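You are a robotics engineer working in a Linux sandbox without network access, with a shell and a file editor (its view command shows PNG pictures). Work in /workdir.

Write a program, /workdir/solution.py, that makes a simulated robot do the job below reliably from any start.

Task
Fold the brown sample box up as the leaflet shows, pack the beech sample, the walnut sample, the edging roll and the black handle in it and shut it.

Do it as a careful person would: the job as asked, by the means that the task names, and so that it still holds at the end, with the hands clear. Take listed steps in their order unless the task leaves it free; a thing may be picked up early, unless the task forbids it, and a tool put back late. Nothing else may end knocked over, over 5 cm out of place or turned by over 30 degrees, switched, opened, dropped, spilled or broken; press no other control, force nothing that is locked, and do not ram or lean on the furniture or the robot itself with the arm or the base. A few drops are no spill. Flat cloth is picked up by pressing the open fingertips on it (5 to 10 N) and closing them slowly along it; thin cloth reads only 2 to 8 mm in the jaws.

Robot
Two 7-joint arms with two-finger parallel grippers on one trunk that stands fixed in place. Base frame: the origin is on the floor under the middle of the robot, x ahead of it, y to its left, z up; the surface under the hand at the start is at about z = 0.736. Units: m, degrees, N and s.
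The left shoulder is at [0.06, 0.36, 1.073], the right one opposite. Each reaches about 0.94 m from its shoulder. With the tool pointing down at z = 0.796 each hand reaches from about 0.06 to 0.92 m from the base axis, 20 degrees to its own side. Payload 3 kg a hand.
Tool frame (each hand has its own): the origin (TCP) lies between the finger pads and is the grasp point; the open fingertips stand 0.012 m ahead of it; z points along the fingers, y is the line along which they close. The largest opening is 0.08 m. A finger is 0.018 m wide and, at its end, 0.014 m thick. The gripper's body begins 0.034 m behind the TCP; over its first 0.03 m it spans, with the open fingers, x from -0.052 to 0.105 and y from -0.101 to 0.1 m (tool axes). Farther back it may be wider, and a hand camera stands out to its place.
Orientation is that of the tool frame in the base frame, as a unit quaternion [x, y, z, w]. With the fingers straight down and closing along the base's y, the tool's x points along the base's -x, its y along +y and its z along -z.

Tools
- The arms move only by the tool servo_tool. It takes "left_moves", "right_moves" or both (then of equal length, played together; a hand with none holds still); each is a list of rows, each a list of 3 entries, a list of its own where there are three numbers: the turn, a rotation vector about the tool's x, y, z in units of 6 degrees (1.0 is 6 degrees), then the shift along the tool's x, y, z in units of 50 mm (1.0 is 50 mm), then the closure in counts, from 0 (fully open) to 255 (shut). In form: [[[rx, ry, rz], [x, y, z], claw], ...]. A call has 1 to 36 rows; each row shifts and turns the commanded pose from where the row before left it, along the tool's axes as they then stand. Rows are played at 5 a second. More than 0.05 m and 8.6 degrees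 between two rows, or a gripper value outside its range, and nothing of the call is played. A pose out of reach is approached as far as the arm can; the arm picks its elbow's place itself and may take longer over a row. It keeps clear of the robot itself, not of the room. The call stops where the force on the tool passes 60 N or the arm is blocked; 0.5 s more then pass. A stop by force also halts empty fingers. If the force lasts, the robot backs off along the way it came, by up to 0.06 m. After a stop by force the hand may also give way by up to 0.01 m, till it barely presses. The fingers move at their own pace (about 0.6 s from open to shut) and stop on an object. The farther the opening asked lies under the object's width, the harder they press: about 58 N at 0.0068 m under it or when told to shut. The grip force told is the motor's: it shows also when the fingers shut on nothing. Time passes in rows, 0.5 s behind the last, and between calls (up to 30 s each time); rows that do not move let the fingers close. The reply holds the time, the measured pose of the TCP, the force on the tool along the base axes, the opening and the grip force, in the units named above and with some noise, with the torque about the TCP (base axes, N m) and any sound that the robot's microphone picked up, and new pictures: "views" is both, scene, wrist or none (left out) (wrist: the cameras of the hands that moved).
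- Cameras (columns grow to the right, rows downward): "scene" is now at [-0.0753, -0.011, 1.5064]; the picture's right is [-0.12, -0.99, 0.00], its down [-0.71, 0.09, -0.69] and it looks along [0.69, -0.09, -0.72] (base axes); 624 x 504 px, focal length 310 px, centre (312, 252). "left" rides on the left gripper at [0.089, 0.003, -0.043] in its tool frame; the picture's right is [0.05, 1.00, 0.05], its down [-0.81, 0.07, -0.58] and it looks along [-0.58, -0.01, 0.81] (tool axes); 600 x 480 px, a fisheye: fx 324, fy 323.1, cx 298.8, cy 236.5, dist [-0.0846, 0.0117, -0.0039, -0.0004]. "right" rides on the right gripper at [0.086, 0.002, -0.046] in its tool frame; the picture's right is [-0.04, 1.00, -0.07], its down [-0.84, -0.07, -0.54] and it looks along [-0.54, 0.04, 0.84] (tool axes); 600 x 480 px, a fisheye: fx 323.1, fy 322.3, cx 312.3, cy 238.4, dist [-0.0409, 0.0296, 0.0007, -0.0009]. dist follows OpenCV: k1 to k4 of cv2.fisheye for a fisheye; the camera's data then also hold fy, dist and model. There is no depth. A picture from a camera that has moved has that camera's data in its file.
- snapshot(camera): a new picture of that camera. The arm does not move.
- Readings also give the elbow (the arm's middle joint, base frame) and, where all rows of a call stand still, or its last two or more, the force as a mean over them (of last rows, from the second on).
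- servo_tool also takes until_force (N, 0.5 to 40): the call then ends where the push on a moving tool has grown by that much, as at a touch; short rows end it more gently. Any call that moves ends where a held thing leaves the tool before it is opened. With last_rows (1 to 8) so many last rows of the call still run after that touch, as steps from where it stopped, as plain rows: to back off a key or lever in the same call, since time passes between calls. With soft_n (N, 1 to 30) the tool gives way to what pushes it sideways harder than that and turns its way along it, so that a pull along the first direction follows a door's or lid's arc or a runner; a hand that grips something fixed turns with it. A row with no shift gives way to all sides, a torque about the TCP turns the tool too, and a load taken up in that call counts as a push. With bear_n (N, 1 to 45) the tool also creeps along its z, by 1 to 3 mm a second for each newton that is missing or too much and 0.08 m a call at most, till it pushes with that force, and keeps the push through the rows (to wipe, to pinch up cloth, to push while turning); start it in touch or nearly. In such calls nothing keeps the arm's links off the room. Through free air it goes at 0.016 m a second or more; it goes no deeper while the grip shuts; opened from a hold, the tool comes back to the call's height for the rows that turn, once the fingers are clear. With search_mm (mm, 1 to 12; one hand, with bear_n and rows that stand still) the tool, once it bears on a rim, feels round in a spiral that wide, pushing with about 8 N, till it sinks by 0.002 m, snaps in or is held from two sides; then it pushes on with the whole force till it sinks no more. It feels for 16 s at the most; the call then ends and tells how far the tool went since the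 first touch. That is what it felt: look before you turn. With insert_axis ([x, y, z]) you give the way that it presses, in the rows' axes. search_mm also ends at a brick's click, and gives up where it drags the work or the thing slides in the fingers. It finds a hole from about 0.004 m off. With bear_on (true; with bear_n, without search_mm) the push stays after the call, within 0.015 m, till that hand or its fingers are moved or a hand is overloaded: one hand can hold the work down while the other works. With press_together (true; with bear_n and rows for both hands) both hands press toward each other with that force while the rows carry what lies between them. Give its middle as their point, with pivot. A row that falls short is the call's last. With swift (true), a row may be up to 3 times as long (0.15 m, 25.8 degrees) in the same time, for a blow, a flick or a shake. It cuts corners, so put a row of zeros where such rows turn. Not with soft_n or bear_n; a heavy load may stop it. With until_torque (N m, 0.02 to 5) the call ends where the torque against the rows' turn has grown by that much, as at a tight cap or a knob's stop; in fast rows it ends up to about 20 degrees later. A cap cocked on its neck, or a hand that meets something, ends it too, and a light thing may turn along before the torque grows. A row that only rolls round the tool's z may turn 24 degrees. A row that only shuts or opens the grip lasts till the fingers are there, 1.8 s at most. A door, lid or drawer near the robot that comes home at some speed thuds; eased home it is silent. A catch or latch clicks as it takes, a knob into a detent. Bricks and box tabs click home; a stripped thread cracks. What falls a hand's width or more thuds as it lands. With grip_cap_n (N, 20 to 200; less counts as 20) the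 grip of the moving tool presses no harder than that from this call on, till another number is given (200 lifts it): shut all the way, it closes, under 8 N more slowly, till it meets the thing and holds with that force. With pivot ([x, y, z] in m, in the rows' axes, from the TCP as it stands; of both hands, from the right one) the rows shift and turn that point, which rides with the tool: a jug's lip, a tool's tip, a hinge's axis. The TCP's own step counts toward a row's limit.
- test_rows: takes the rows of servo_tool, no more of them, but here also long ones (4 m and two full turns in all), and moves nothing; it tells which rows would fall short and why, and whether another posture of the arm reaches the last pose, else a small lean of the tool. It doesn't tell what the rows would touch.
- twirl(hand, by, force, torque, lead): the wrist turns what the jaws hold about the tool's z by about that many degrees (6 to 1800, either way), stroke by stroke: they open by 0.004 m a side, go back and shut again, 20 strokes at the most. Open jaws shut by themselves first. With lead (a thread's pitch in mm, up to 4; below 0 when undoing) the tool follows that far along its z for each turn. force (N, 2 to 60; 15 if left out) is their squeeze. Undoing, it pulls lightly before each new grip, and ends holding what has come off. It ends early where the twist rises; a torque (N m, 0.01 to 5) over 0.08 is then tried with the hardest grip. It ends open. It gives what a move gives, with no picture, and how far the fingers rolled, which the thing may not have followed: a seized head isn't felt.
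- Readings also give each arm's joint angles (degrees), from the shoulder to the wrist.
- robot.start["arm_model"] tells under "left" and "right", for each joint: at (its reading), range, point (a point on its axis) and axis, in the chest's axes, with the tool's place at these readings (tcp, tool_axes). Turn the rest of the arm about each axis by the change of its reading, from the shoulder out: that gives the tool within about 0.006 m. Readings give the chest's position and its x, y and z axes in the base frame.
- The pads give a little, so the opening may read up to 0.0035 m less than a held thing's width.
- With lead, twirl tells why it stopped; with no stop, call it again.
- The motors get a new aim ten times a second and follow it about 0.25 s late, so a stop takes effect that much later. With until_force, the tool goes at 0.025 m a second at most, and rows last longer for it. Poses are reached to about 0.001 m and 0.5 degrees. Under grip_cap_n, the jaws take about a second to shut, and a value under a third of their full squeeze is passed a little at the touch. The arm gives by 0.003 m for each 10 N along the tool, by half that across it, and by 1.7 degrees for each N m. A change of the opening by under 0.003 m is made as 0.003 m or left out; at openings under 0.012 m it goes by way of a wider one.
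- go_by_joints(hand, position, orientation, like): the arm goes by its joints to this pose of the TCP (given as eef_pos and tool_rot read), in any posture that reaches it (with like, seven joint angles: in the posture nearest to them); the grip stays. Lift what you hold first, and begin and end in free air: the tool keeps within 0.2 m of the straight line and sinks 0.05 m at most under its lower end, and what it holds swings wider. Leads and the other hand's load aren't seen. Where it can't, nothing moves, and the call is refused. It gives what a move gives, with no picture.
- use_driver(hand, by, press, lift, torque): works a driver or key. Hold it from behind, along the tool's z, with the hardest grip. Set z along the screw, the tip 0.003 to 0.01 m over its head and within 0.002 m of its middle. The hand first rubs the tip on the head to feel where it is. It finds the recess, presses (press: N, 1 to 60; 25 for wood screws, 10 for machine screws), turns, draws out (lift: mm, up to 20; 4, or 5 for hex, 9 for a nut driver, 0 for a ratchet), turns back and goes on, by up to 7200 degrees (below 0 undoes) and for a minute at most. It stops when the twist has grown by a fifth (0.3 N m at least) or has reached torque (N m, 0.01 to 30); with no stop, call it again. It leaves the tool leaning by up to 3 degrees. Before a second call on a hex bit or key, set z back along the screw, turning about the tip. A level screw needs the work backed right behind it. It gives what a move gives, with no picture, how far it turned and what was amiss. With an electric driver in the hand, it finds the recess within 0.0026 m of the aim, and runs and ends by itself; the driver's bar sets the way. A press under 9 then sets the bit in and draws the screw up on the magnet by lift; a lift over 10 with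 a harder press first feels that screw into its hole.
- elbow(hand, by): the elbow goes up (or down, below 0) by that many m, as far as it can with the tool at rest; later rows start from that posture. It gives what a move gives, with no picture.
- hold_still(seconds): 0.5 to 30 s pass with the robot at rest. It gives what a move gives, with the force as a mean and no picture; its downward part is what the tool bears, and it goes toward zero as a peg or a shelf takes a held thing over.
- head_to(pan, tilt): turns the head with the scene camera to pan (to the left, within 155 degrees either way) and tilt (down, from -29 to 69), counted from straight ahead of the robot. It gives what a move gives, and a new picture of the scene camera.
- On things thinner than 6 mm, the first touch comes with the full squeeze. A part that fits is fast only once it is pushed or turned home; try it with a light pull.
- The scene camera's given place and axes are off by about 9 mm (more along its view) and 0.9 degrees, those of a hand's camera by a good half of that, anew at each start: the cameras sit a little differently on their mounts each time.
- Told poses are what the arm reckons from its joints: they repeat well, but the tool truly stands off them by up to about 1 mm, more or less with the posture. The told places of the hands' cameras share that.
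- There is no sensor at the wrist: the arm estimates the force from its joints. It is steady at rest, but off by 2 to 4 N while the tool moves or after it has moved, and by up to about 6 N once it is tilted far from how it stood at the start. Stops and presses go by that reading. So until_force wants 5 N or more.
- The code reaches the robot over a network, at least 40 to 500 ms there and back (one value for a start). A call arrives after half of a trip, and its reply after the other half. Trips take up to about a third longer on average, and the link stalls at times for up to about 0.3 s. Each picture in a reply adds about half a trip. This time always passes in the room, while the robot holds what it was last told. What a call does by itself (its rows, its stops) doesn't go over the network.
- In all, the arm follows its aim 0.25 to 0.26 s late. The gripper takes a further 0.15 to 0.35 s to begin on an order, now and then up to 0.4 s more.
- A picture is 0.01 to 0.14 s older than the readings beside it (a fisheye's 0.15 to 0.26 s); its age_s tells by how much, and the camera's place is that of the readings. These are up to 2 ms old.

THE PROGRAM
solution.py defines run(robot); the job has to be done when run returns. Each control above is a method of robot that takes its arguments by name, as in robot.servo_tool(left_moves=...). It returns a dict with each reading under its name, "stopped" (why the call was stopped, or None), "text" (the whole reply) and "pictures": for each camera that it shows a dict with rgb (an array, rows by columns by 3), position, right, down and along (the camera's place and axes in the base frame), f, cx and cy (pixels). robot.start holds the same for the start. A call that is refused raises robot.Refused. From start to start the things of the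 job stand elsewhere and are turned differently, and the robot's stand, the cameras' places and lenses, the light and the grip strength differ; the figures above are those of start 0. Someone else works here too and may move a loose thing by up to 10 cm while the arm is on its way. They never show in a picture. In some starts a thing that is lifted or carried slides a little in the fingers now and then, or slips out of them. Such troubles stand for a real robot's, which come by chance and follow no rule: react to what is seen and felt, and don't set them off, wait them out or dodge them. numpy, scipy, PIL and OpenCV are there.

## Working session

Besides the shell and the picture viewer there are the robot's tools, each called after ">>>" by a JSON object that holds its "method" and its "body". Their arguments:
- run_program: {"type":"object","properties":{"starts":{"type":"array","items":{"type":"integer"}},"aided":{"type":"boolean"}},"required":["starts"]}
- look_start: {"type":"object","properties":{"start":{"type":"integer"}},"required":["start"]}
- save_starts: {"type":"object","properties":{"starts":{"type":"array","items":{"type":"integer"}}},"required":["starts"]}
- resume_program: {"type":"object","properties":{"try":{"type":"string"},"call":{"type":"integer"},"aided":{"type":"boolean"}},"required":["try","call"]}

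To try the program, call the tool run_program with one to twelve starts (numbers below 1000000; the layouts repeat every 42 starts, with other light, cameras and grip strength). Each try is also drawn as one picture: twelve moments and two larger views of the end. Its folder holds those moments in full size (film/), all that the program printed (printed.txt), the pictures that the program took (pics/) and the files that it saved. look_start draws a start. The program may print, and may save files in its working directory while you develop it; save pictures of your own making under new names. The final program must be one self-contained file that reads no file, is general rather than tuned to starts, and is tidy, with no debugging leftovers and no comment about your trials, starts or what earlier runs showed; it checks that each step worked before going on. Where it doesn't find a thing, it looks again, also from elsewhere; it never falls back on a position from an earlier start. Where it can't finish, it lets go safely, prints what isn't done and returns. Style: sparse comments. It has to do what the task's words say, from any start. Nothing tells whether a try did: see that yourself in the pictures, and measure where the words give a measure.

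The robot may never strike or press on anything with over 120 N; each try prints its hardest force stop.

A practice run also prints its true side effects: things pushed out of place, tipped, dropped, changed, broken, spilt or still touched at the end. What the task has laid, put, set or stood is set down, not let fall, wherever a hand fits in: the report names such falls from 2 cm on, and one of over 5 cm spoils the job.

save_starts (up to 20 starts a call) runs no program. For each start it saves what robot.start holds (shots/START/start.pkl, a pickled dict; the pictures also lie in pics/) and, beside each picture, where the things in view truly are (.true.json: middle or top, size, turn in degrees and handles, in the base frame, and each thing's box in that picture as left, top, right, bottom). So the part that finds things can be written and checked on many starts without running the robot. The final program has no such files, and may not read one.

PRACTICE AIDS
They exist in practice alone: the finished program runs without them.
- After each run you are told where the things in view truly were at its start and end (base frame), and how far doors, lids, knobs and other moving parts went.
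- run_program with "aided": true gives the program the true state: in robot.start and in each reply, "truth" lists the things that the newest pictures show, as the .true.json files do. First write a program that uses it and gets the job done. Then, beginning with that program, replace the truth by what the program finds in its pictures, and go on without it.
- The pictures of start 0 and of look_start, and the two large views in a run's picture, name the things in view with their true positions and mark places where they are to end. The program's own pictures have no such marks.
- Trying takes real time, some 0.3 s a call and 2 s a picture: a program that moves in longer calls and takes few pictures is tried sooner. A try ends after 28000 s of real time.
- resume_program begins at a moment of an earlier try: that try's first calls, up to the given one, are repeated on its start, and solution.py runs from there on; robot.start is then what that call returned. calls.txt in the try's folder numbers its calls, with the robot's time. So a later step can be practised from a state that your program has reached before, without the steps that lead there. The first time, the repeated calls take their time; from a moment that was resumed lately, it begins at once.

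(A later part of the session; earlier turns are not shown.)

```bash
cd /workdir && cat src/f_job.py
```

```text
SIDES_PLACE, FRONT_PLACE, WINGS_PLACE, LID_PLACE = (540, 110, 100), (500, 140, 128), (660, 100, 100), (550, 70, 10)
SLOTS = {'beech sample': (-10, 39, 273), 'walnut sample': (-1, -31, 272),
         'edging roll': (46, 22, 207), 'black handle': (-52, -19, 275)}
AJAR = {'back': 78, 'lid': 52, 'flap': 58}
SPRUNG_FRONT = {'front': 48, 'top': 55, 'inner': 45}
WING_Y = 238
DWELL = 7


def lid_point(back, lid, along, inward=0.0):
    (cb, sb), (c, s) = cs(back), cs(back + lid)
    return np.array([0, END_Y + WALL * cb + along * c - inward * s, CARD / 2 + WALL * sb + along * s + inward * c])


class Job(Workplace):
    # Holding and moving the box

    def hold(self, hand, spot, R, against=(0, 0), force=33, level=CARD):
        free = hand.force
        self.touch(hand, spot, R, level=level)
        hand.shift(-force / 3 * UP, step=4)
        felt = self.box[:3, :3].T @ hand.force
        deeper = np.clip((force - felt[2] + free[2]) / 2.5, -3, 19 - hand.give[2])
        self.shift(hand, (*(felt[:2] + 3 * np.array(against)) / 3.5, -deeper), step=3)

    def pinch(self, s, y, azimuth, lean=0, z=30):
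        hand, R = self.hands[s], down(azimuth, lean)
        hand.move(self.at((s * 90, y, 80), R, 50), self.at((s * 90, y, 62), R, 50), step=20)
        self.require(hand.lower(*self.at((s * 88, y, z), R)), 'the fingers did not pass the side wall')
        hand.move(self.at((s * SIDE_X, y, z), R, 25))
        hand.grip(0, grip_cap_n=GENTLE_GRIP, may_stop=True)
        self.require(1 < hand.gap < 6, 'the side wall is not between the fingers')

    def let_go(self, hand, height=90):
        hand.grip(50, may_stop=True)
        self.rise(hand, height)

    def carry(self, place):
        hand, first, last = self.right, self.box, self.on_bench(*place)
        grasp = inverse(first) @ hand.aim
        count = 1 + int(max(abs(place[2] - self.yaw) / 4, np.linalg.norm(last[:3, 3] - first[:3, 3]) / 15))
        hand.move(*[(pose(UP) @ blend(first, last, k / count) @ grasp, None) for k in range(1, count + 1)],
                  may_stop=True)
        reached = hand.aim @ inverse(grasp)
        self.box = self.on_bench(*reached[:2, 3], heading(reached))

    def place_box(self, place):
        right, goal = self.right, self.on_bench(*place)
        for _ in range(4):
            if np.linalg.norm(self.box[:3, 3] - goal[:3, 3]) < 20 and abs(self.yaw - place[2]) < 5:
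                return
            azimuth, y = (90, 30) if min(self.yaw, place[2]) > 75 else (270, -30)
            y, lean = (y, 10) if place is SIDES_PLACE else (0, 0)
            self.rest(self.left)
            right.travel(*self.at((-70, y, 130), down(azimuth, lean), 80))
            self.look(right)
            self.pinch(-1, y, azimuth, lean)
            if self.folds['side', 1] < 45:
                self.carry(self.first_place())
            self.carry(place)
            self.let_go(right)
            right.travel(*self.at((-50, y, 130), down(azimuth), 80))
            self.look(right)
        raise Failed('the box could not be moved into place')

    def first_place(self):
        return (np.interp(self.yaw, (60, 100, 145), (580, 540, 500)),
                np.interp(self.yaw, (20, 70, 110, 145), (150, 110, 110, 130)), self.yaw)

    def front_place(self):
        """Where the front wall is folded, drawn back if the left hand would meet the leaflet's stand."""
        x, y, yaw = FRONT_PLACE
        T = self.on_bench(x, y, yaw) @ pose((-18, -209, 13), rx(20) @ down(0), TIP)
        return x - max(0, 15 - self.stand.distance(apply(T, BODY_POINTS))), y, yaw

    def first_fold(self):
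        """Where along the first side the right hand works and how it is turned; where and how the left holds."""
        if self.yaw > 90:
            return 50, 90, (55, -22), down(-30, 15)
        if self.yaw > 40:
            return -50, 90 if self.yaw > 75 else 270, (55, 28), down(30, 15)
        return -50, 270, (52, 68), down(60, 15)

    def slide_blank(self):
        """Draws the blank nearer under the fingertips if the first fold is out of reach."""
        left = self.left
        for _ in range(10):
            self.hover(left, apply(self.box, (0, 30, 0)), 180, 150)
            self.look(left)
            along, azimuth, spot, R = self.first_fold()
            side = self.hinge(('side', -1), along, azimuth)
            holds = [self.at((*spot, z), R)[0] for z in (0, 130)]
            if (left.reaches(*holds) and self.right.reaches(side(65, 0)[0], side(0, 0)[0], side(-45, 0, 15)[0])
                    and self.stand.distance(apply(holds[0], BODY_POINTS)) > 8):
                return
            way = self.on_bench(*self.first_place())[:3, 3] - self.box[:3, 3]
            self.hold(left, (0, 30), down(180 - self.yaw, 10), force=22)
            left.shift(way * min(1, 60 / np.linalg.norm(way)), step=4)
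            self.rise(left, 40)
        raise Failed('the blank lies out of reach')

    # Folding

    def hinge(self, name, along, azimuth):
        """Gives waypoints for the shut fingers' inner edge: (out from the crease, up, roll outward)."""
        _, crease, direction, _ = PANELS[name]
        frame = pose((crease[0] or along, crease[1] or along, 0), rz(direction))
        tip = (0, -14 * np.sign(cs(azimuth - direction)[1]), 12)
        R = down(azimuth - direction)
        return lambda out, up, roll=0: (self.box @ frame @ pose((out, 0, up), ry(roll) @ R, tip), 0)

    def lever(self, hand, name, spot, width, squeeze):
        """Lifts a flat panel's edge by the friction of a fingertip pressed against it."""
        outward = self.box[:3, :3] @ rz(PANELS[name][2])[:, 0]
        hand.move(spot(width + 10, 25), spot(width + 10, 8), step=25)
        hand.move(spot(width + 10, -2), step=1.2)
        bench = self.height(hand)
        hand.move(spot(width + 10, bench), spot(width + 7, bench), step=1.5)
        free, reach = hand.force @ outward, width - 2
        for _ in range(6):
            hand.move(spot(reach, bench - 0.3), step=3)
            give = hand.give @ outward
            pressed = (give + (hand.force @ outward - free) / 3.4) / 2
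            if pressed > squeeze:
                break
            reach = max(width - 16, reach - squeeze - 0.9 + max(pressed, 0))
        crease, radius = reach + give - width, width - give

        def arc(angle, extra=0):
            c, s = cs(angle)
            return spot(crease + (radius + extra) * c + CARD * s, bench - 1.2 + (radius + extra) * s, 0.15 * angle)

        hand.move(*[arc(angle) for angle in range(6, 49, 6)], *[arc(48)] * 12)
        hand.move(arc(36, 2), arc(26, 6), spot(crease + width + 6, 12, 8))
        if pressed > squeeze / 2:
            self.box = pose(np.clip(crease, -5, 5) * outward) @ self.box

    def fold_over(self, hand, spot, width, top):
        """Pushes a lifted panel on to the angle `top` and keeps it there while the crease sets."""
        def push(angle):
            c, s = cs(angle)
            roll = np.interp(angle, (20, 50, 95, 125, 160), (14, 22, 26, 24, 17))
            return spot((width - 10) * c + 1.5 * s, 1.5 + (width - 10) * s - 1.5 * c, roll)

        hand.move(spot(width + 4, 6, 10), spot(width - 6, 7, 12), *map(push, np.linspace(20, top - 12, 9)), step=6)
        hand.move(push(top), step=3)
        self.rig.wait(DWELL)
        hand.move(*map(push, np.linspace(top, top / 2, 5)), step=10)
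        hand.move(spot(40, 40, 25), spot(45, 80, 10), spot(42, 110, 10))

    def stand_up(self, hand, name, along, azimuth, width, top, least):
        middle = self.hinge(name, {'side': along / 5, 'wing': WING_Y}.get(name[0], along), azimuth)
        spot = self.hinge(name, along, azimuth)
        hand.travel(*spot(width + 10, 110))
        if self.folds[name]:
            self.measure_fold(self.view(hand), name)
        for squeeze in (3.5, 4.5):
            if self.folds[name] < 22:
                self.lever(hand, name, middle, width, squeeze)
            self.folds[name] = 0.57 * top
            self.fold_over(hand, spot, width, top)
            if self.measure_fold(self.view(hand), name) > least:
                return
        raise Failed('a panel does not stand up')

    def fold_side(self, s):
        if s < 0:
            self.slide_blank()
            along, azimuth, spot, R = self.first_fold()
        else:
            self.place_box(SIDES_PLACE)
            along, azimuth, spot, R = -52, 90, (-40, 35), down(150)
        holder = self.hands[-s]
        holder.travel(*self.at((*spot, 130), R, 80))
        self.look(holder)
        self.hold(holder, spot, R, (s, 0))
        self.stand_up(self.hands[s], ('side', s), along, azimuth, WALL, 161, 78)
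        self.folds['ear', s, 1] = self.folds['ear', s, -1] = -26
        self.shift(self.hands[s], (s * 60, 0, 0))
        self.rise(holder, 100)

    def fold_ear(self, s, e):
        hand, outward, top = self.hands[s], np.array([0.0, e, 0.0]), 153 + 3 * e
        c, sn = cs(86)
        upward, inward = np.array([s * c, 0, sn]), np.array([-s * sn, 0, c])

        def push(angle, up, roll, jaw, off=0, radius=43):
            c, sn = cs(angle)
            behind = 1.5 + off + 7 * abs(c) + 9 * abs(sn)
            point = (s * SIDE_X, e * EAR_Y, 1.5) + up * upward + radius * (c * outward + sn * inward)
            return self.at(point + behind * (sn * outward - c * inward), ry(s * roll) @ down(90), jaw,
                           (0, -s * (jaw / 2 + 7), 12))

        def over(angle, up=25):
            return push(angle, up, 5, 52, radius=40)

        self.place_box(SIDES_PLACE)
        self.part_hands()
        self.rig.move({other: other.route(*self.at((side * 160, side * s * e * 90, 120), down(90), 50))
                       for side, other in self.hands.items()})
        self.left.settle()
        self.right.settle()
        self.look(self.hands[s * e])
        self.pinch(-s, -e * 45, 90)
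        hand.move(push(-30, 85, 19, 0, 10), push(-30, 21, 19, 0, 10), step=20)
        hand.move(*[push(angle, 21, 19, 0) for angle in range(-30, 81, 10)])
        hand.move(push(88, 24, 8, 0), push(88, 24, 6, 26), *[push(88, 24, 5, 52)] * 2)
        hand.move(*map(over, np.linspace(100, top, 6)))
        self.rig.wait(DWELL)
        hand.move(*map(over, np.linspace(top, 60, 6)), over(60, 100))
        self.folds['ear', s, e] = 90
        self.let_go(self.hands[-s])
        self.part_hands()
        self.shift(self.hands[-s], (-s * 130, 0, 0))
        hand.move(self.at((s * 50, 10 + 35 * e, 130), down(90), 80))
        self.look(hand, ('side', s), ('ear', s, e))
        self.require(self.folds['ear', s, e] > 70, 'the ear does not stay in')

    def part_hands(self):
        paths = {}
        for s, hand in self.hands.items():
            way = max(0, 170 - s * apply(inverse(self.box), hand.aim[:3, 3])[0])
            paths[hand] = [(pose(s * way * self.box[:3, 0]) @ hand.aim, None)]
        self.rig.move(paths)

    def astride(self, y, z, roll, width, jaw=None):
        """The left fingers either side of the front wall, the outer one's tip at y and z."""
        return self.at((30, y, z), rx(roll) @ down(0), width if jaw is None else jaw, (0, width / 2, 12))

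    def raise_front(self):
        """Lifts the box to get the left fingers under the front panels, then rolls these over the ears."""
        left, right = self.left, self.right
        holding = right.aim

        def outer(x, y, z, roll, jaw):
            return self.at((x, y, z), rx(roll) @ down(0), jaw, (0, -jaw / 2 - 14, 12))

        def lift(by):
            return pose(self.box[:3, :3] @ (0.08 * max(by, 0), 0, by)) @ holding, None

        def wall(angle):
            radius, (c, s) = np.interp(angle, (15, 40, 60, 90), (93, 91, 91, 92)), cs(angle)
            return outer(np.interp(angle, (30, 90), (-18, 30)), -END_Y - radius * c, radius * s,
                         min(30, 0.4 * angle + 17), np.interp(angle, (45, 85), (0, 44)))

        def rim(angle):
            c, s = cs(angle)
            return outer(30, -83 + 42 * s - 1.5 * c, 50.4 + 42 * c + 1.5 * s, 30, 44)

        self.rig.move({left: [outer(-18, -195, 60, 20, 0), outer(-18, -195, 13, 20, 0)], right: [lift(0), lift(40)]},
                      step=15)
        left.move(outer(-18, -178, 13, 20, 0), step=5)
        self.rig.move({left: [outer(-18, -173, 22, 22, 0)], right: [lift(-4)]}, step=5)
        self.require(right.give[2] < 12, 'the box slid in the fingers')
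        left.move(*map(wall, range(15, 86, 5)))
        left.move(*map(rim, range(6, 61, 6)))

    def lock_front(self):
        """Squeezes the inner wall against the ears and presses its tabs into their slots. True if they click."""
        left, clicks = self.left, self.rig.clicks
        for step in ((-88, 38, 30, 44), (-86, 32, 26, 44), (-86, 30, 18, 44), (-86, 28, 10, 39), (-85, 26, 0, 34),
                     (-84, 20, 0, 28), (-84, 7, -3, 28), (-83, 11, -3, 28)):
            left.follow(self.astride(*step), step=6, swing=4)
            if left.give[2] > 9:
                return False
        for _ in range(16):
            left.move(*[self.astride(-83, 11, -1, width, 0) for width in np.linspace(left.gap - 8, 10, 8)],
                      may_stop=True)
            self.rig.wait(3)
            if left.gap < 10.2:
                break
            left.move(self.astride(-83, 11, -1, left.gap + 6), may_stop=True)
        if not 4 < left.gap < 10.2:
            return False
        left.move(*[self.astride(-83, 10, 0, 10, 0)] * 3, grip_cap_n=20, may_stop=True)
        for z in (0, -4, -7, -10):
            left.move(self.astride(-83, z, 0, 10, 0), step=1.5, may_stop=True)
            if left.force[2] > 38:
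                break
        self.rig.wait(2)
        left.grip(40, may_stop=True)
        self.rise(left, 80)
        self.hold(left, (15, -113), down(0), level=WALL + CARD)
        self.rig.wait(1)
        self.rise(left, 80)
        return self.rig.clicks > clicks

    def fold_front(self):
        left, right = self.left, self.right
        self.place_box(self.front_place())
        right.travel(*self.at((-80, 45, 110), down(90, 20)))
        self.pinch(-1, 45, 90, 20)
        left.travel(*self.at((40, -200, 120), down(0), 80))
        self.look(left)
        if self.folds['front']:
            left.move(*[self.astride(y, z, 30, 44) for y, z in ((-180, 100), (-180, 44), (-97, 44))], step=8)
        else:
            self.raise_front()
        untouched, self.folds = self.folds, {**self.folds, **SPRUNG_FRONT}
        if not self.lock_front():
            if left.gap < 4:
                self.folds = untouched
            left.grip(70, may_stop=True)
            self.rise(left)
            raise Failed('the tabs did not click home')
        self.folds.update({name: 90 for wall in ('front', ('side', 1), ('side', -1)) for name in carried_by(wall)})
        left.move(self.astride(-83, 130, 0, 10, 80))
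        self.look(left)
        self.rest(left)
        self.let_go(right)

    def straddle(self, s, angle, jaw, radius, aside=0, **folds):
        """The jaws either side of a wing folded to `angle`, their tips at `radius` from its crease."""
< truncated lines 316-497 >
...       for y in np.arange(-80, rightmost - 1, -15):
                for azimuth in 180 - hand.side * np.arange(0, 226 if hand is self.left else 181, 45):
                    spot = Block(self.on_bench(x, y, azimuth - twist), item.size)
                    points = spot.points()
                    if zone(points) < 22:
                        continue
                    room = min(clearance(points, self.obstacles(name)) - 8,
                               clearance(apply(spot.frame, fingers), self.obstacles(name)))
                    if room > 4:
                        way = np.linalg.norm(spot.place - item.place)
                        turned = abs(azimuth - wrap(heading(item.frame @ grasp), hand.mid_azimuth))
                        options.append((way + turned / 3 + 6 * max(0, 30 - room), spot))
        for _, spot in sorted(options, key=lambda option: option[0]):
            upright = pose(spot.place + (25, 0, 0), down(250), TIP)
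            if hand.reaches(spot.frame @ grasp) and self.right.reaches(upright):
                return spot
        return None

    def lay_flat(self, hand, name):
        """Tips the roll from its rim onto its face, the way that has the most room."""
        obstacles, options = self.obstacles(name), []
        for yaw, azimuth in product((0, 180), hand.mid_azimuth + np.array([0, -45, 45, -90, 90])):
            frame = self.items[name].frame @ pose(R=rz(yaw))
            lying = Block(frame @ pose((0, 36, 0)), ITEMS[name][0])
            path = [pose(apply(frame, (0, y, z)), down(azimuth), TIP)
                    for y, z in ((-38, 110), (-38, 38), (-24, 38), (6, 47), (30, 110))]
            room = min(clearance(apply(T, gripper_points(0)), obstacles) for T in path)
            if room > 1 and hand.reaches(*path):
                options.append((min(room, 15) + min(clearance(lying.points(), obstacles), 30), path, lying))
        self.require(options, f'there is no room to lay the {name} flat')
        _, path, self.items[name] = max(options, key=lambda option: option[0])
        self.rest(self.hands[-hand.side])
        self.rise(hand, 110)
        hand.travel(path[0], 0)
        hand.move(*[(T, 0) for T in path], step=8)
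        hand.grip(80)

    def find_item(self, hand, name):
        for _ in range(4):
            if not self.sees_item(hand, name):
                self.find_items([name])
            if self.items[name].size[2] < 30:
                return
            self.lay_flat(hand, name)
        raise Failed(f'the {name} stays on its rim')

    def pick(self, hand, name, leans=(0,)):
        """Takes an item, looking at it from above and once more from close by. Gives the grasp."""
        for _ in range(6):
            plan = self.best_grasp(hand, name, leans)
            self.require(plan, f'the {name} cannot be reached')
            before = self.items[name]
            self.rest(self.hands[-hand.side])
            self.rise(hand, 110)
            hand.travel(self.above(before.frame @ plan[0]), 80)
            self.find_item(hand, name)
            plan = self.best_grasp(hand, name, leans)
            if not plan or np.linalg.norm(self.above(self.items[name].frame @ plan[0])[:3, 3] - hand.aim[:3, 3]) > 60:
                continue
            item, (grasp, jaw) = self.items[name], plan
            T = item.frame @ grasp
            hand.move(*hand.route(self.above(T)), (T @ pose((0, 0, -26)), None), step=20)
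            if self.sees_item(hand, name, by_colour=False) and np.linalg.norm(self.items[name].place - item.place) < 9:
                self.items[name] = item
                hand.grip(jaw)
                if not hand.lower(T):
                    hand.move((self.above(T), None))
                    self.find_items(self.loose_items())
                    continue
                hand.grip(0, grip_cap_n=GENTLE_GRIP, may_stop=True)
                if hand.gap > 4:
                    hand.picked_at = T
                    return grasp
                hand.grip(jaw)
            hand.move((self.above(T), None))
        raise Failed(f'the {name} could not be taken')

    def put(self, hand, T, lift):
        """Carries what the hand holds at that height over the bench and sets it down at T."""
        hand.move((pose(UP * (hand.picked_at[2, 3] + lift - hand.aim[2, 3])) @ hand.aim, None), step=15)
        hand.move(*hand.route(pose(UP * (hand.aim[2, 3] - T[2, 3])) @ T), step=25)
        self.require(hand.gap > 4, 'the item slipped from the fingers')
        hand.move((pose(22 * UP) @ T, None), step=12)
        self.release(hand, T)
        self.rise(hand, 100)

    def release(self, hand, T):
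        """Sets the item down, then shuts the jaws just above it: one that clings to a pad is felt and wiped off."""
        for wipe in (0, 3, 4, 4, 4, 4):
            hand.lower(pose(-0.5 * UP) @ T)
            hand.grip(min(80, hand.gap + 9), may_stop=True)
            clear = pose(18 * UP) @ hand.aim
            if wipe:
                hand.lower(pose(-wipe * UP) @ hand.aim)
            hand.move((clear, None), (clear, None), step=9)
            hand.grip(0, grip_cap_n=GENTLE_GRIP, may_stop=True)
            if hand.gap < 4:
                hand.picked_at = None
                return
        raise Failed('the item clings to the fingers')

    def clear_bench(self, names=ITEMS):
        """Sets aside what lies in the way of the folding, or too far off or hemmed in for an upright grasp."""
        zone, leans = self.work_zone(), (0, 12, 18, -15, -25, -35, -42)

        def can_move(hand, name):
            plan = self.best_grasp(hand, name, leans)
            return plan and self.parking(hand, name, plan[0], zone)

        for _ in range(8):
            todo = [name for name in names if not self.best_grasp(self.right, name)
                    or self.folds['flap'] < 20 and zone(self.items[name].points()) < 12]
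            beside = [other for other in self.loose_items()
                      if any(self.items[name].distance(self.items[other].points()) < 30 for name in todo)]
            jobs = (job for group in (todo, beside) for job in product((self.right, self.left), group))
            hand, name = next((job for job in jobs if can_move(*job)), (None, None))
            if name is None:
                break
            grasp = self.pick(hand, name, leans)
            spot = self.parking(hand, name, grasp, zone)
            self.require(spot, f'there is no room for the {name}')
            self.put(hand, spot.frame @ grasp, 68 if self.folds['side', -1] > 20 else 32)
            self.items[name] = spot
            hand.grip(80)
            self.find_item(hand, name)
        self.require(not todo, f'the {" and the ".join(todo)} could not be set aside')
        self.rest(self.right)

    def room_in_box(self, name):
        """How far an item keeps from the back wall and from where the wings and the flap will be."""
        item = self.items[name]
        points = circle(item.place, item.size[0] / 2) if name == 'edging roll' else item.points()
        return np.min((75, 73) - np.abs(apply(inverse(self.box), points)[:, :2] - (0, 5)))

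    def loose_items(self):
        return [name for name in self.items if self.room_in_box(name) < -14]

    def pack(self, name):
        hand = self.right
        self.place_box(LID_PLACE)
        if not self.best_grasp(hand, name):
            if name not in self.loose_items():
                return
            self.clear_bench([name])
        grasp = self.pick(hand, name)
        x, y, azimuth = SLOTS[name]
        spot = self.box @ pose((x, y, CARD), rz(azimuth - heading(grasp)))
        self.put(hand, spot @ grasp, 68)
        self.items[name] = Block(spot, self.items[name].size)
        self.look_inside()
        self.find_item(hand, name)
        self.require(self.room_in_box(name) > -2, f'the {name} does not lie clear inside the box')

    # Shutting

    def behind_lid(self, back, lid, roll, along, jaw=0):
        """The left fingers under the lid: by their shanks while it is low, then by their tips."""
        R = rx(-roll) @ down(180)
        if back + lid + roll < 90:
            point = lid_point(back, lid, 155, -1.5) + (155 - along) * R[:, 2]
        else:
            point = lid_point(back, lid, along, -1.5)
        return self.at(point, R, jaw, (0, -13 - jaw / 2, 12))

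    def lid_swing(self, back, jaw=0):
        return self.behind_lid(back, 0, np.interp(back, (25, 40), (50, 58)),
                               np.interp(back, (25, 45, 90), (140, 120, 85)), jaw)

    def shut(self):
        left, right = self.left, self.right

        def cradle(angle):
            """The open left jaws astride the lid's crease: one finger on the back wall, one on the lid."""
            c, s = cs(180 - angle)
            roll = 180 - angle + np.degrees(np.arcsin((12.3 * c - 1.5 * s) / 80))
            return self.at((0, END_Y + 1.5, 40), rx(-roll) @ down(180), 80, (0, 40, 12))

        def tuck(angle, flap, radius=31, off=1.5):
            c, s = cs(flap)
            point = lid_point(90, angle - 90, FLAP_Y - LID_Y) + (0, radius * c + off * s, radius * s - off * c)
            return self.at(point, down(270, 25), 0, (-9, 0, 12))

        if self.folds['lid'] < 10:
            self.place_box(LID_PLACE)
        right.travel(*self.at((0, -130, 130), down(270, 40), 60))
        self.hold(right, (0, -79), down(270, 40), force=12, level=WALL + CARD)
        left.settle()
        left.move(self.at((0, 340, 110), rx(-45) @ down(180), 0))
        swing = [self.lid_swing(back, np.interp(back, (40, 80), (0, 80))) for back in range(25, 91, 5)]
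        swing += [self.behind_lid(90, lid, 58, 84, 80) for lid in range(5, 31, 5)]
        for first in range(0, len(swing), 4):
            left.move(*swing[first:first + 4])
            self.require(right.give[2] > 2, 'the box slid from under the fingers')
        self.folds.update(AJAR)
        left.move(*map(cradle, (125, 130, 135, 139)), step=6)
        self.rig.wait(3)
        self.shift(right, (0, 0, 8))
        right.move(self.at((0, -150, 90), down(270, 35), 0), self.at((0, -150, 165), down(270, 25)))
        left.move(*map(cradle, (144, 150, 157)), step=4)
        right.move(tuck(147, 200, off=12), tuck(157, 200, off=12), step=12)
        right.move(*[tuck(157, flap) for flap in (210, 220, 230, 240, 250, 258, 266)], step=4)
        for angle, flap, radius in ((160, 269, 31), (163, 271, 29), (166, 272, 22), (169, 272, 15)):
            self.rig.move({left: [cradle(angle)], right: [tuck(angle, flap, radius)]}, step=3)
            self.require(left.give[2] < 5, 'the lid jams')
        self.shift(right, (0, -30, 15))
        left.move(cradle(175), cradle(180), step=3)
        self.require(left.give[2] < 6, 'something keeps the lid up')
        self.rig.wait(DWELL)
        self.shift(left, (0, 10, 25))
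        self.rest(left)
        right.travel(*self.at((0, -110, 130), down(270, 10), 80))
        self.rig.wait(5)
        self.require(self.is_shut(right), 'the lid does not stay shut')
        self.rest(right)

    def is_shut(self, hand):
        """Whether the lid lies level and hides all that is in the box."""
        self.folds.update(back=90, lid=90, flap=90)
        sides = np.concatenate([trace([(x, 220), (x, FLAP_Y)], 0, 4) for x in (-83.4, 83.4)])
        with suppress(Failed):
            contours = self.look(hand).contours
            lids = [self.box @ panel_frames({**self.folds, 'lid': angle})['lid'] for angle in range(88, 93)]
            level = any(agreement(contours, moved(lid, sides)).sum() > 0.3 * len(sides) for lid in lids)
            face = contours.project(apply(self.box, shell((-70, 70), (-55, -12), (WALL, WALL + CARD), 1.5)))
            if level and np.linalg.norm(sample(smooth(contours.field, 2), face), axis=1).mean() < 0.07:
                return True
        self.folds.update(AJAR)
        return False

    # The whole job

    def stand_back(self):
        """Sets down what is held, lets go of the box and takes both hands away."""
        for hand in sorted((self.left, self.right), key=self.height, reverse=True):
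            with suppress(Failed):
                if hand.picked_at is not None and hand.gap > 4:
                    self.put(hand, hand.picked_at, max(25, hand.aim[2, 3] - hand.picked_at[2, 3]))
            hand.picked_at = None
            with suppress(Failed):
                if 1.5 < hand.gap < 55:
                    hand.grip(min(80, hand.gap + 25), may_stop=True)
                hand.move((hand.aim @ pose((0, 0, -50)), None), step=15)
            with suppress(Failed):
                self.rest(hand)
            hand.settle()

    def take_stock(self):
        """After a failure: finds the box again, and clears away any item that has come into its way."""
        if self.tipped:
            self.tip_forward(self.right)
        try:
            self.hover(self.right, self.box[:3, 3], 250, 230)
            self.look(self.right)
        except Failed:
            self.seek_box()
            self.hover(self.right, self.box[:3, 3], 250, 230)
            self.look(self.right)
        if self.folds['flap'] < 20:
            try:
                self.find_items(ITEMS)
                self.clear_bench()
            except Failed:
                self.stand_back()
        self.rest(self.right)

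    def steps(self):
        yield 'finding the things', self.survey
        yield 'making room', self.clear_bench
        for s in (-1, 1):
            yield 'folding the sides', partial(self.fold_side, s)
        for s, e in ((-1, -1), (1, 1), (-1, 1), (1, -1)):
            yield 'folding the ears', partial(self.fold_ear, s, e)
        yield 'folding the front wall', self.fold_front
        yield 'folding the back wall', self.fold_back
        for s in (-1, 1):
            yield 'folding the lid wings', partial(self.fold_wing, s)
        yield 'folding the lid flap', self.fold_flap
        for name in SLOTS:
            yield f'packing the {name}', partial(self.pack, name)
        yield 'shutting the box', self.shut

    def attempt(self, step):
        """Tries a step up to five times. Gives what went wrong last, or None once it has worked."""
        problem = None
        for _ in range(5):
            try:
                if problem and step != self.survey:
                    self.take_stock()
                step()
                return None
            except (Failed, ValueError) as failure:
                problem = str(failure)
                self.stand_back()
        return problem


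def run(robot):
    job = Job(robot)
    steps = list(job.steps())
    for index, (name, step) in enumerate(steps):
        problem = job.attempt(step)
        if problem:
            remaining = dict.fromkeys(title for title, _ in steps[index:])
            print(f'Stopped while {name}: {problem}. Not done: {", ".join(remaining)}.')
            return
    print('The box is folded, packed and shut.')
```

```bash
cd /workdir && ls runs | tail -12; ls runs/*114_326* ; grep -n -i "stop" runs/*114_326*/calls.txt | head -20; sed -n 500,515p runs/*114_326*/calls.txt | cut -c1-300; cat runs/*114_326*/log.txt | cut -c1-200 | head -80
```

```text
111_start1037
111_start1038
111_start1039
112_start1030
113_start1030
113_start1039
114_start1030
114_start326
114_start340
114_start341
114_start343
114_start344ls: cannot access 'runs/*114_326*': No such file or directory
grep: runs/*114_326*/calls.txt: No such file or directory
sed: can't read runs/*114_326*/calls.txt: No such file or directory
cat: 'runs/*114_326*/log.txt': No such file or directory
```

```bash
cd /workdir && sed -n 312,500p src/f_job.py
```

```text
        self.let_go(right)

    def straddle(self, s, angle, jaw, radius, aside=0, **folds):
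        """The jaws either side of a wing folded to `angle`, their tips at `radius` from its crease."""
        folds = {**self.folds, **folds}
        crease = self.box @ panel_frames(folds)['lid'] @ pose((s * WING_X, WING_Y, CARD / 2), ry(s * (90 - angle)))
        return crease @ pose((s * aside, 0, radius), down(90, min(20, 0.7 * folds['back'] - 3)), TIP), jaw

    def look_at_lid(self, hand, *changed):
        self.rise(hand, 230)
        hand.travel(*self.at((90 * hand.side, 170, 230), down(90 - 90 * hand.side), 80))
        self.look(hand, 'back', *changed)

    def steady(self, hand, y, lean=0):
        hand.travel(*self.at((70 * hand.side, -20, 130), down(90), 80))
        self.look(hand)
        self.pinch(hand.side, y, 90, lean)

    def leave(self, hand):
        self.let_go(hand, 130)
        self.shift(hand, (130 * hand.side, 0, 0))

    def fold_back(self):
        """Lifts the box to get a right finger under the lid's edge, then swings the back wall up with the lid."""
        left, right = self.left, self.right

        def under(back, lid=0, lift=0, off=0, out=0):
            angle = np.interp(back, (10, 35), (54, 25))
            c, s = cs(angle)
            T, jaw = self.straddle(-1, angle, 80, 42 * c - 22 + out, 42 * s - 40 + off, back=back, lid=lid)
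            return pose(lift * UP) @ T, jaw

        self.place_box(WINGS_PLACE)
        right.travel(*self.at((-190, 200, 170), down(90), 80))
        self.steady(left, -45, -17)
        lowered = pose(-3 * UP) @ left.aim
        left.shift(48 * UP, step=8)
        right.travel(*under(-2, 0, 48, 10, 90))
        right.move(under(-2, 0, 48, 10), under(-2, 0, 48), step=12)
        self.rig.move({left: [(lowered, None)], right: [under(16, 3)]}, step=4)
        self.require(left.give[2] < 10, 'the box slid in the fingers')
        right.move(*[under(back, back / 8) for back in range(20, 91, 5)])
        self.rig.wait(DWELL)
        self.folds['back'] = 40
        right.move(*map(under, range(90, 35, -6)), under(36, out=65))
        self.leave(left)
        self.look_at_lid(right)
        self.require(self.folds['back'] > 28, 'the back wall does not stay up')

    def raise_wing(self, s):
        """Takes a wing loosely between the jaws and turns it up, so that a finger will fit under it."""
        hand, holder, slot = self.hands[s], self.hands[-s], partial(self.straddle, s)
        self.steady(holder, -20)
        self.look(hand, 'back')
        hand.travel(*slot(35, 80, 110))
        hand.move(slot(35, 80, 50), slot(35, 80, 18), step=12)
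        hand.follow(*[slot(angle, 8, 22) for angle in range(35, 86, 10)])
        self.rig.wait(DWELL)
        self.folds['wing', s] = 40
        hand.follow(*[slot(angle, 34, 22) for angle in (85, 65, 45)])
        hand.move(slot(45, 34, 90), step=12)
        self.leave(holder)

    def lay_lid_down(self, holder, spot, R, against):
        """Tips the box back till its lid lies on the bench, and holds it there."""
        def on_lid(angle, off=0):
            lid = self.box @ panel_frames({**self.folds, 'back': angle})['lid']
            return lid @ pose((*spot, CARD + off), R, (9, 0, 12)), 60

        back = self.folds['back']
        holder.travel(*on_lid(back, 90))
        holder.move(on_lid(back, 12), step=20)
        self.tipped, self.folds['back'] = back, 0
        holder.move(*map(on_lid, np.linspace(back, 4, 8)), step=8)
        self.hold(holder, spot, R, against)

    def tip_forward(self, hand):
        """Nudges the tipped box by its back ears till it stands on its base again."""
        R, back = down(90 if self.yaw > 75 else 270), self.tipped
        self.rise(hand, step=12)
        for _ in range(4):
            hand.travel(*self.at((0, 124, 130), R, 80))
            hand.move(*[self.at((0, y, z), R) for y, z in ((124, 9), (117, 9), (98, 24), (96, 55), (90, 130))], step=8)
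            hand.travel(*self.at((0, 10, 170), R))
            if self.stands_upright(hand, back):
                self.tipped, self.folds['back'] = 0, back
                return
        raise Failed('the box stays tipped back')

    def fold_wing(self, s):
        hand, holder, name = self.hands[s], self.hands[-s], ('wing', s)
        spot, R = ((68, 208), down(0, 18)) if s < 0 else ((-45, 168), down(180, 15))
        self.place_box(WINGS_PLACE)
        self.rest(holder)
        self.look_at_lid(hand, name)
        if self.folds[name] < 26:
            self.raise_wing(s)
        self.rest(hand)
        self.look_at_lid(holder)
        self.lay_lid_down(holder, spot, R, (s, 0))
        self.stand_up(hand, name, 240 + 5 * s, 90, 42.1, 158, 80)
        self.rest(hand)
        self.tip_forward(holder)

    def fold_flap(self):
        left, right = self.left, self.right
        self.place_box(LID_PLACE)
        right.travel(*self.at((0, 70, 170), down(270), 80))
        self.look(right, 'back')
        self.lay_lid_down(right, (0, 175), down(270, 10), (0, 1))
        self.stand_up(left, 'flap', 0, 180, 41.9, 102, 40)
        self.shift(left, (0, 60, 20))
        self.rest(left)
        self.tip_forward(right)
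        self.look_inside()

    def look_inside(self):
        self.right.travel(*self.at((0, 10, 130), down(270), 80))
        self.look(self.right)

    # Packing

    def obstacles(self, name):
        blocks = [self.stand] + [item for other, item in self.items.items() if other != name]
        if self.folds['front'] > 45:
            walls = [(SIDE_X, 0, 4, 166), (-SIDE_X, 0, 4, 166), (0, -EAR_Y, 176, 10), (0, EAR_Y, 176, 4)]
            blocks += [Block(self.box @ pose((x, y, 0)), (length, width, 50)) for x, y, length, width in walls]
            blocks.append(Block(self.box @ pose((0, END_Y, 0), rx(self.folds['back']), (0, -165, 0)), (170, 170, 45)))
        return blocks

    def grasps(self, name, leans):
        """Yields (cost, pose in the item's frame, opening, width) for the ways to take an item."""
        length, width, height = self.items[name].size
        sides = [(0, width), (180, width)] + [(90, length), (270, length)] * bool(any(leans) and length < 70)
        skews = (0, 20, -20, 40, -40)[:1 if not any(leans) else 5 if name == 'black handle' else 3]
        ways = [(side + skew, (span + 18 * abs(cs(skew)[1])) / cs(skew)[0], abs(skew) / 2 + (span - width) / 2)
                for (side, span), skew in product(sides, skews)]
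        if name == 'edging roll':
            ways = [(azimuth, width, 0) for azimuth in range(0, 360, 20)]
        for (azimuth, span, cost), lean, spare in product(ways, leans, (30, 14)):
            for short in (0, 10) if lean < -20 and name != 'edging roll' else (0,):
                grasp = pose((0, 0, 0.36 * height), down(azimuth, lean), (9 * np.sign(lean), 0, 12))
                grasp[:2, 3] -= apply(grasp, (0, 0, 6))[:2] + short * np.array(cs(90 * round(azimuth / 90)))
                yield cost + abs(lean) / 2 + (spare < 20) * 4 + short, grasp, min(80, span + spare)

    def best_grasp(self, hand, name, leans=(0,)):
        item, options = self.items[name], []
        for cost, grasp, jaw in self.grasps(name, leans):
            T = item.frame @ grasp
            room = clearance(apply(T, gripper_points(jaw)), self.obstacles(name))
            twist = abs(wrap(heading(T) - hand.mid_azimuth))
            if room > 1 and twist < 140:
                options.append((cost + 2 * max(0, 12 - room) + twist / 40, grasp, jaw))
        for _, grasp, jaw in sorted(options, key=lambda option: option[0]):
            if hand.reaches(item.frame @ grasp, self.above(item.frame @ grasp)):
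                return grasp, jaw
        return None

    @staticmethod
    def above(T):
        return pose(30 * UP) @ T @ pose((0, 0, -70))

    def work_zone(self):
        """Distance map (5 mm cells from x = 0, y = -700) to all that the box and the fingers will sweep."""
        outline = np.array([(*corner, 0) for panel in PANELS.values() for corner in panel[3]])
        stops = [self.box] + [self.on_bench(*place) for place in
                              (self.first_place(), SIDES_PLACE, self.front_place(), WINGS_PLACE, LID_PLACE)]
        along = self.first_fold()[0]
        shapes = [apply(stops[0], [(-175, along - 12, 0), (-175, along + 12, 0), (0, along, 0)]),
                  apply(stops[4], [(-205, WING_Y - 15, 0), (-205, WING_Y + 45, 0), (0, WING_Y, 0)])]
        for leg, (first, last) in enumerate(zip(stops, stops[1:])):
            shape = outline if leg < 3 else np.maximum(outline, (-200, -85, 0))
            shapes += [apply(blend(first, last, share), shape) for share in np.linspace(0, 1, 16)]
        free = np.ones((280, 240), np.uint8)
        for shape in shapes:
            cv2.fillConvexPoly(free, cv2.convexHull(np.round((shape[:, :2] + (0, 700)) / 5).astype(np.int32)), 0)
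        distance = 5 * cv2.distanceTransform(free, cv2.DIST_L2, 5)
        return lambda points: map_coordinates(distance, [(points[:, 1] + 700) / 5, points[:, 0] / 5], order=1).min()

    def parking(self, hand, name, grasp, zone):
        item, options = self.items[name], []
        rightmost = min([-185] + [other.place[1] for other in self.items.values()])
        fingers = apply(grasp, gripper_points(min(80, item.size[0] + 12)))
        twist = heading(grasp)
        for x in range(440, 790, 20):
            for y in np.arange(-80, rightmost - 1, -15):
                for azimuth in 180 - hand.side * np.arange(0, 226 if hand is self.left else 181, 45):
                    spot = Block(self.on_bench(x, y, azimuth - twist), item.size)
                    points = spot.points()
```

```bash
cd /workdir && cat src/a_robot.py
```

```text
"""Folds the sample box, packs the four samples into it and shuts it.

Lengths are in mm and angles in degrees. The box frame has its origin on the bench under the middle
of the base, y toward the lid and z up.
"""
from contextlib import suppress
from copy import copy
from functools import cached_property, lru_cache, partial
from itertools import product

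import cv2
import numpy as np
from scipy.ndimage import map_coordinates, maximum_filter
from scipy.optimize import least_squares
from scipy.spatial.transform import Rotation

GENTLE_GRIP, FULL_GRIP = 30, 200
TIP = (0, 0, 12)
UP = np.array([0.0, 0.0, 1.0])


class Failed(Exception):
    pass


def cs(angle):
    return np.cos(np.radians(angle)), np.sin(np.radians(angle))


def turn(vector):
    return cv2.Rodrigues(np.radians(np.asarray(vector, float)))[0]


def turn_vector(R):
    return Rotation.from_matrix(R).as_rotvec(degrees=True)


def rx(angle):
    return turn((angle, 0, 0))


def ry(angle):
    return turn((0, angle, 0))


def rz(angle):
    return turn((0, 0, angle))


def wrap(angle, middle=0.0, period=360.0):
    return (angle - middle + period / 2) % period - period / 2 + middle


def down(azimuth, lean=0, roll=0):
    """Tool down with its camera toward azimuth; the body leans that way and rolls to the left of it."""
    return rz(azimuth) @ rx(-roll) @ ry(lean) @ np.diag([1.0, -1.0, -1.0])


def pose(point=(0, 0, 0), R=np.eye(3), at=(0, 0, 0)):
    """The pose with rotation R that brings its own point `at` to `point`."""
    T = np.eye(4)
    T[:3, :3] = R
    T[:3, 3] = np.asarray(point, float) - R @ np.asarray(at, float)
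    return T


def apply(T, points):
    return np.asarray(points, float) @ T[:3, :3].T + T[:3, 3]


def inverse(T):
    return pose((0, 0, 0), T[:3, :3].T, T[:3, 3])


def heading(T):
    return np.degrees(np.arctan2(T[1, 0], T[0, 0]))


def blend(A, B, share):
    R = A[:3, :3] @ turn(share * turn_vector(A[:3, :3].T @ B[:3, :3]))
    return pose(A[:3, 3] + share * (B[:3, 3] - A[:3, 3]), R)


class Hand:
    """One arm. A path is a list of (pose, opening); an opening of None keeps the jaws as they are."""

    def __init__(self, rig, name):
        self.rig, self.name = rig, name
        self.side = 1 if name == 'left' else -1
        self.model = {key: np.array(value, float) for key, value in rig.arm_model[name].items()}
        self.mid_azimuth = 110 if name == 'left' else 250
        self.mount = np.eye(4)
        self.card_colour = None
        self.picked_at = None
        self.aim, self.jaw = self.pose, self.gap

    @property
    def pose(self):
        reply = self.rig.reply
        R = Rotation.from_quat(reply[self.name + '_tool_rot']).as_matrix()
        return pose(1000 * np.array(reply[self.name + '_eef_pos']), R)

    @property
    def force(self):
        return np.array(self.rig.reply[self.name + '_force'])

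    @property
    def gap(self):
        return 1000 * self.rig.reply[self.name + '_finger_gap']

    @property
    def joints(self):
        return np.array(self.rig.reply[self.name + '_joint angles'])

    @property
    def give(self):
        return apply(self.pose, TIP) - apply(self.aim, TIP)

    def forward(self, joints):
        model, T = self.model, self.rig.chest
        points, axes = [], []
        for point, axis, angle in zip(1000 * model['point'], model['axis'], joints - model['at']):
            points.append(apply(T, point))
            axes.append(T[:3, :3] @ axis)
            T = T @ pose(point, turn(axis * angle / np.linalg.norm(axis)), point)
        return T @ pose(1000 * model['tcp'], model['tool_axes'].T), np.array(points), np.array(axes)

    def posture(self, T):
        """Joint angles for T with the elbow up and a little outward, or None if it is out of reach."""
        low, high = self.model['range'].T
        low, high = low + (3, 3, 3, 38, 3, 3, 3), high - 3
        way = T[:3, 3] - apply(self.rig.chest, 1000 * self.model['point'][0])
        bearing = np.degrees(np.arctan2(way[1], way[0]))
        wrist = -self.side * (bearing + 180 - wrap(heading(T), self.mid_azimuth))
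        for swivel in (np.interp(np.hypot(*way[:2]), (400, 580), (15, 35)), 10, -10):
            joints = np.clip([-self.side * bearing - swivel, 35, swivel, 110, 0, 35, wrist], low, high)
            for _ in range(30):
                now, points, axes = self.forward(joints)
                error = np.r_[T[:3, 3] - now[:3, 3], 4 * turn_vector(T[:3, :3] @ now[:3, :3].T)]
                if np.linalg.norm(error) < 0.5:
                    return joints
                J = np.c_[np.radians(np.cross(axes, now[:3, 3] - points)), 4 * axes].T
                J[:, 2] = 0
                step = J.T @ np.linalg.solve(J @ J.T + 0.05 * np.eye(6), error)
                joints = np.clip(joints + step * min(1, 15 / np.abs(step).max()), low, high)
        return None

    def reaches(self, *poses):
        return all(self.posture(T) is not None for T in poses)

    def move(self, *path, **options):
        return self.rig.move({self: path}, **options)

    def shift(self, by, jaw=None, **options):
        return self.move((pose(by) @ self.aim, jaw), **options)

    def grip(self, jaw, **options):
        return self.move((self.aim, jaw), **options)

    def follow(self, *path, step=5, swing=5):
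        """Moves slowly with card loose between the jaws, and goes on where its coming free ends a call."""
        for waypoint in path:
            for _ in range(6):
                stopped = self.move(waypoint, step=step, swing=swing, may_stop=True)
                if 'left the tool' not in (stopped or ''):
                    break
            if stopped:
                raise Failed(f'a move was stopped: {stopped}')

    def lower(self, T, jaw=None):
        """Goes to T gently. False if something is in the way."""
        stopped = self.move((T, jaw), step=4, until_force=10, may_stop=True)
        return not stopped and self.give[2] < 3

    def route(self, T, jaw=None):
        """A straight path to T that turns the wrist the way its range allows."""
        first, last = (wrap(heading(P), self.mid_azimuth) for P in (self.aim, T))
        A, B = (pose(P[:3, 3], rz(-heading(P)) @ P[:3, :3]) for P in (self.aim, T))
        path = []
        for share in np.linspace(0, 1, 2 + int(abs(last - first) / 60))[1:]:
            P = blend(A, B, share)
            path.append((pose(P[:3, 3], rz(first + share * (last - first)) @ P[:3, :3]), jaw))
        return path

    def travel(self, T, jaw=None):
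        self.move(*self.route(T, jaw))
        self.settle()

    def settle(self):
        """In free air: brings the elbow clear of the bench and the other arm, and the tool onto its aim."""
        joints = self.posture(self.aim)
        if joints is None:
            return
        elbow_way = self.forward(joints)[1][3] - self.forward(self.joints)[1][3]
        if np.linalg.norm(elbow_way) > 45 or np.linalg.norm(self.give) > 1.8:
            with suppress(Failed):
                self.rig.call('go_by_joints', hand=self.name, position=(self.aim[:3, 3] / 1000).tolist(),
                              orientation=Rotation.from_matrix(self.aim[:3, :3]).as_quat().tolist(),
                              like=joints.tolist())


class Rig:
    def __init__(self, robot):
        self.robot, self.reply = robot, robot.start
        self.arm_model = robot.start['arm_model']
        self.chest = pose(1000 * np.array(self.reply['chest position']), np.array(self.reply['chest axes']).T)
        self.left, self.right = Hand(self, 'left'), Hand(self, 'right')
        self.clicks = 0

    def call(self, tool, **arguments):
        try:
            reply = getattr(self.robot, tool)(**arguments)
        except self.robot.Refused as refusal:
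            raise Failed(f'{tool} was refused: {refusal}') from None
        if 'left_eef_pos' in reply:
            self.reply = reply
        self.clicks += sum(line.count('click') for line in reply['text'].splitlines() if 'heard' in line)
        return reply

    def wait(self, seconds):
        self.call('hold_still', seconds=seconds)

    def move(self, paths, step=45.0, swing=8.0, may_stop=False, **options):
        """Plays the hands' paths together, waypoint by waypoint. Returns why it stopped, if it did."""
        rows = {hand: [] for hand in paths}
        if all(hand.jaw > 0 for hand in paths):
            options.setdefault('grip_cap_n', FULL_GRIP)  # A cap left on slows the jaws.
        for index in range(max(map(len, paths.values()))):
            goals = {hand: path[min(index, len(path) - 1)] for hand, path in paths.items()}
            changes = {hand: inverse(hand.aim) @ goals[hand][0] for hand in paths}
            turns = {hand: turn_vector(changes[hand][:3, :3]) for hand in paths}
            count = max(max(np.linalg.norm(changes[hand][:3, 3]) / step, np.linalg.norm(turns[hand]) / swing)
                        for hand in paths)
            count = max(1, int(np.ceil(count - 1e-6)))
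            for hand, (goal, jaw) in goals.items():
                hand.aim, hand.jaw = goal, hand.jaw if jaw is None else jaw
                closure = int(round(np.clip(255 * (1 - hand.jaw / 80), 0, 255)))
                for row in range(count):
                    shift = turn(turns[hand] * row / count).T @ changes[hand][:3, 3] / count
                    rows[hand].append([(turns[hand] / count / 6).tolist(), (shift / 50).tolist(), closure])
        stopped = None
        try:
            for first in range(0, len(next(iter(rows.values()))), 36):
                moves = {hand.name + '_moves': rows[hand][first:first + 36] for hand in paths}
                reply = self.call('servo_tool', **moves, **options)
                stopped = reply['stopped']
                if stopped and may_stop:
                    break
                if stopped:
                    raise Failed(f'a move was stopped: {stopped}')
            if not stopped and any(np.linalg.norm(hand.give) > 22 for hand in paths):
                raise Failed('a hand fell short of its aim')
        except Failed:
            for hand in paths:
                hand.aim = hand.pose
            raise
        for hand in paths:
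            if stopped or hand.name + ' hand out of reach' in reply['text']:
                hand.aim = hand.pose
        return stopped
```

```bash
cd /workdir && ls runs/114_start326; sed -n 503,513p runs/114_start326/calls.txt | cut -c1-300; cat runs/114_start326/log.txt | cut -c1-200 | grep -v "^ *look" | head -60; echo ------; cat runs/114_start344/log.txt | cut -c1-200 | grep -v "^ *look" | head -80
```

```text
calls.txt
ck_0.pkl
ck_1.pkl
ck_10.pkl
ck_11.pkl
ck_12.pkl
ck_13.pkl
ck_14.pkl
ck_15.pkl
ck_16.pkl
ck_17.pkl
ck_2.pkl
ck_3.pkl
ck_4.pkl
ck_5.pkl
ck_6.pkl
ck_7.pkl
ck_8.pkl
ck_9.pkl
film
film.png
log.txt
looks
pics
printed.txt
solution.py
trace.txt
503 908.6 s servo_tool
504 909.4 s servo_tool
505 911.6 s servo_tool
506 912.8 s servo_tool
507 913.8 s servo_tool
508 916.1 s servo_tool
509 917.7 s servo_tool
510 920.1 s servo_tool
511 920.2 s snapshot
512 920.3 s snapshot
513 920.5 s snapshot
0 ing the things c41 t66 z 0.4 [ 0.5 -0.5  0.1]
  ! 55 STOP row 6 (right hand): touch
1 making room c87 t150
2 ding the sides c120 t212
3 ding the sides c162 t285
4 lding the ears c185 t327
5 lding the ears c207 t369
6 lding the ears c230 t413
7 lding the ears c252 t454
8 the front wall c310 t547 lock 23 top=91.5 ff32.3 grips(6, 286)
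9  the back wall c349 t619
  ! 369 STOP row 2 (right hand): the held thing left the tool; the comma
10  the lid wings c414 t742 wing-=4/1
  ! 435 STOP row 2 (left hand): the held thing left the tool; the comman
11  the lid wings c481 t869 back=34/34 wing+=0/0 back=34/34
  ! 510 STOP row 9 (left hand): the force on the tool passed its limit a
  FAILED 510 a move was stopped: stopped in row 9 (left hand): the force on the tool passed its limit at 60 N (the readings are from after the stop); the commanded pose is now the measured one
12 g the lid flap c586 t1070 back=32/34 back=32/33 flap=54/60
13 e beech sample c610 t1103
14  walnut sample c634 t1137
15 he edging roll c658 t1171
16 e black handle c683 t1203
17 utting the box c720 t1275 shut True 180
real 1495
------
0 ing the things c42 t86 z 0.5 [-0.4 -0.6  0. ]
1 making room c111 t230
2 ding the sides c144 t309
3 ding the sides c189 t417
4 lding the ears c212 t470
5 lding the ears c235 t522
6 lding the ears c258 t576
7 lding the ears c280 t626
8 the front wall c338 t746 lock 23 top=93.4 ff33.0 grips(7, 314)
  ! 366 STOP row 8 (left hand): the held thing left the tool; the comman
  FAILED 366 a move was stopped: stopped in row 8 (left hand): the held thing left the tool; the commanded pose is now the measured one
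9  the back wall c420 t937
  ! 437 STOP row 2 (right hand): the held thing left the tool; the comma
10  the lid wings c484 t1090 wing-=2/2
  ! 503 STOP row 2 (left hand): the held thing left the tool; the comman
11  the lid wings c550 t1246 back=34/34 wing+=2/1 back=34/34
12 g the lid flap c606 t1374 back=34/34 flap=54/61
13 e beech sample c630 t1415
14  walnut sample c654 t1456
15 he edging roll c678 t1500
16 e black handle c702 t1544
  FAILED 702 test: box lost
17 utting the box c769 t1689 shut True 180
real 1858
```

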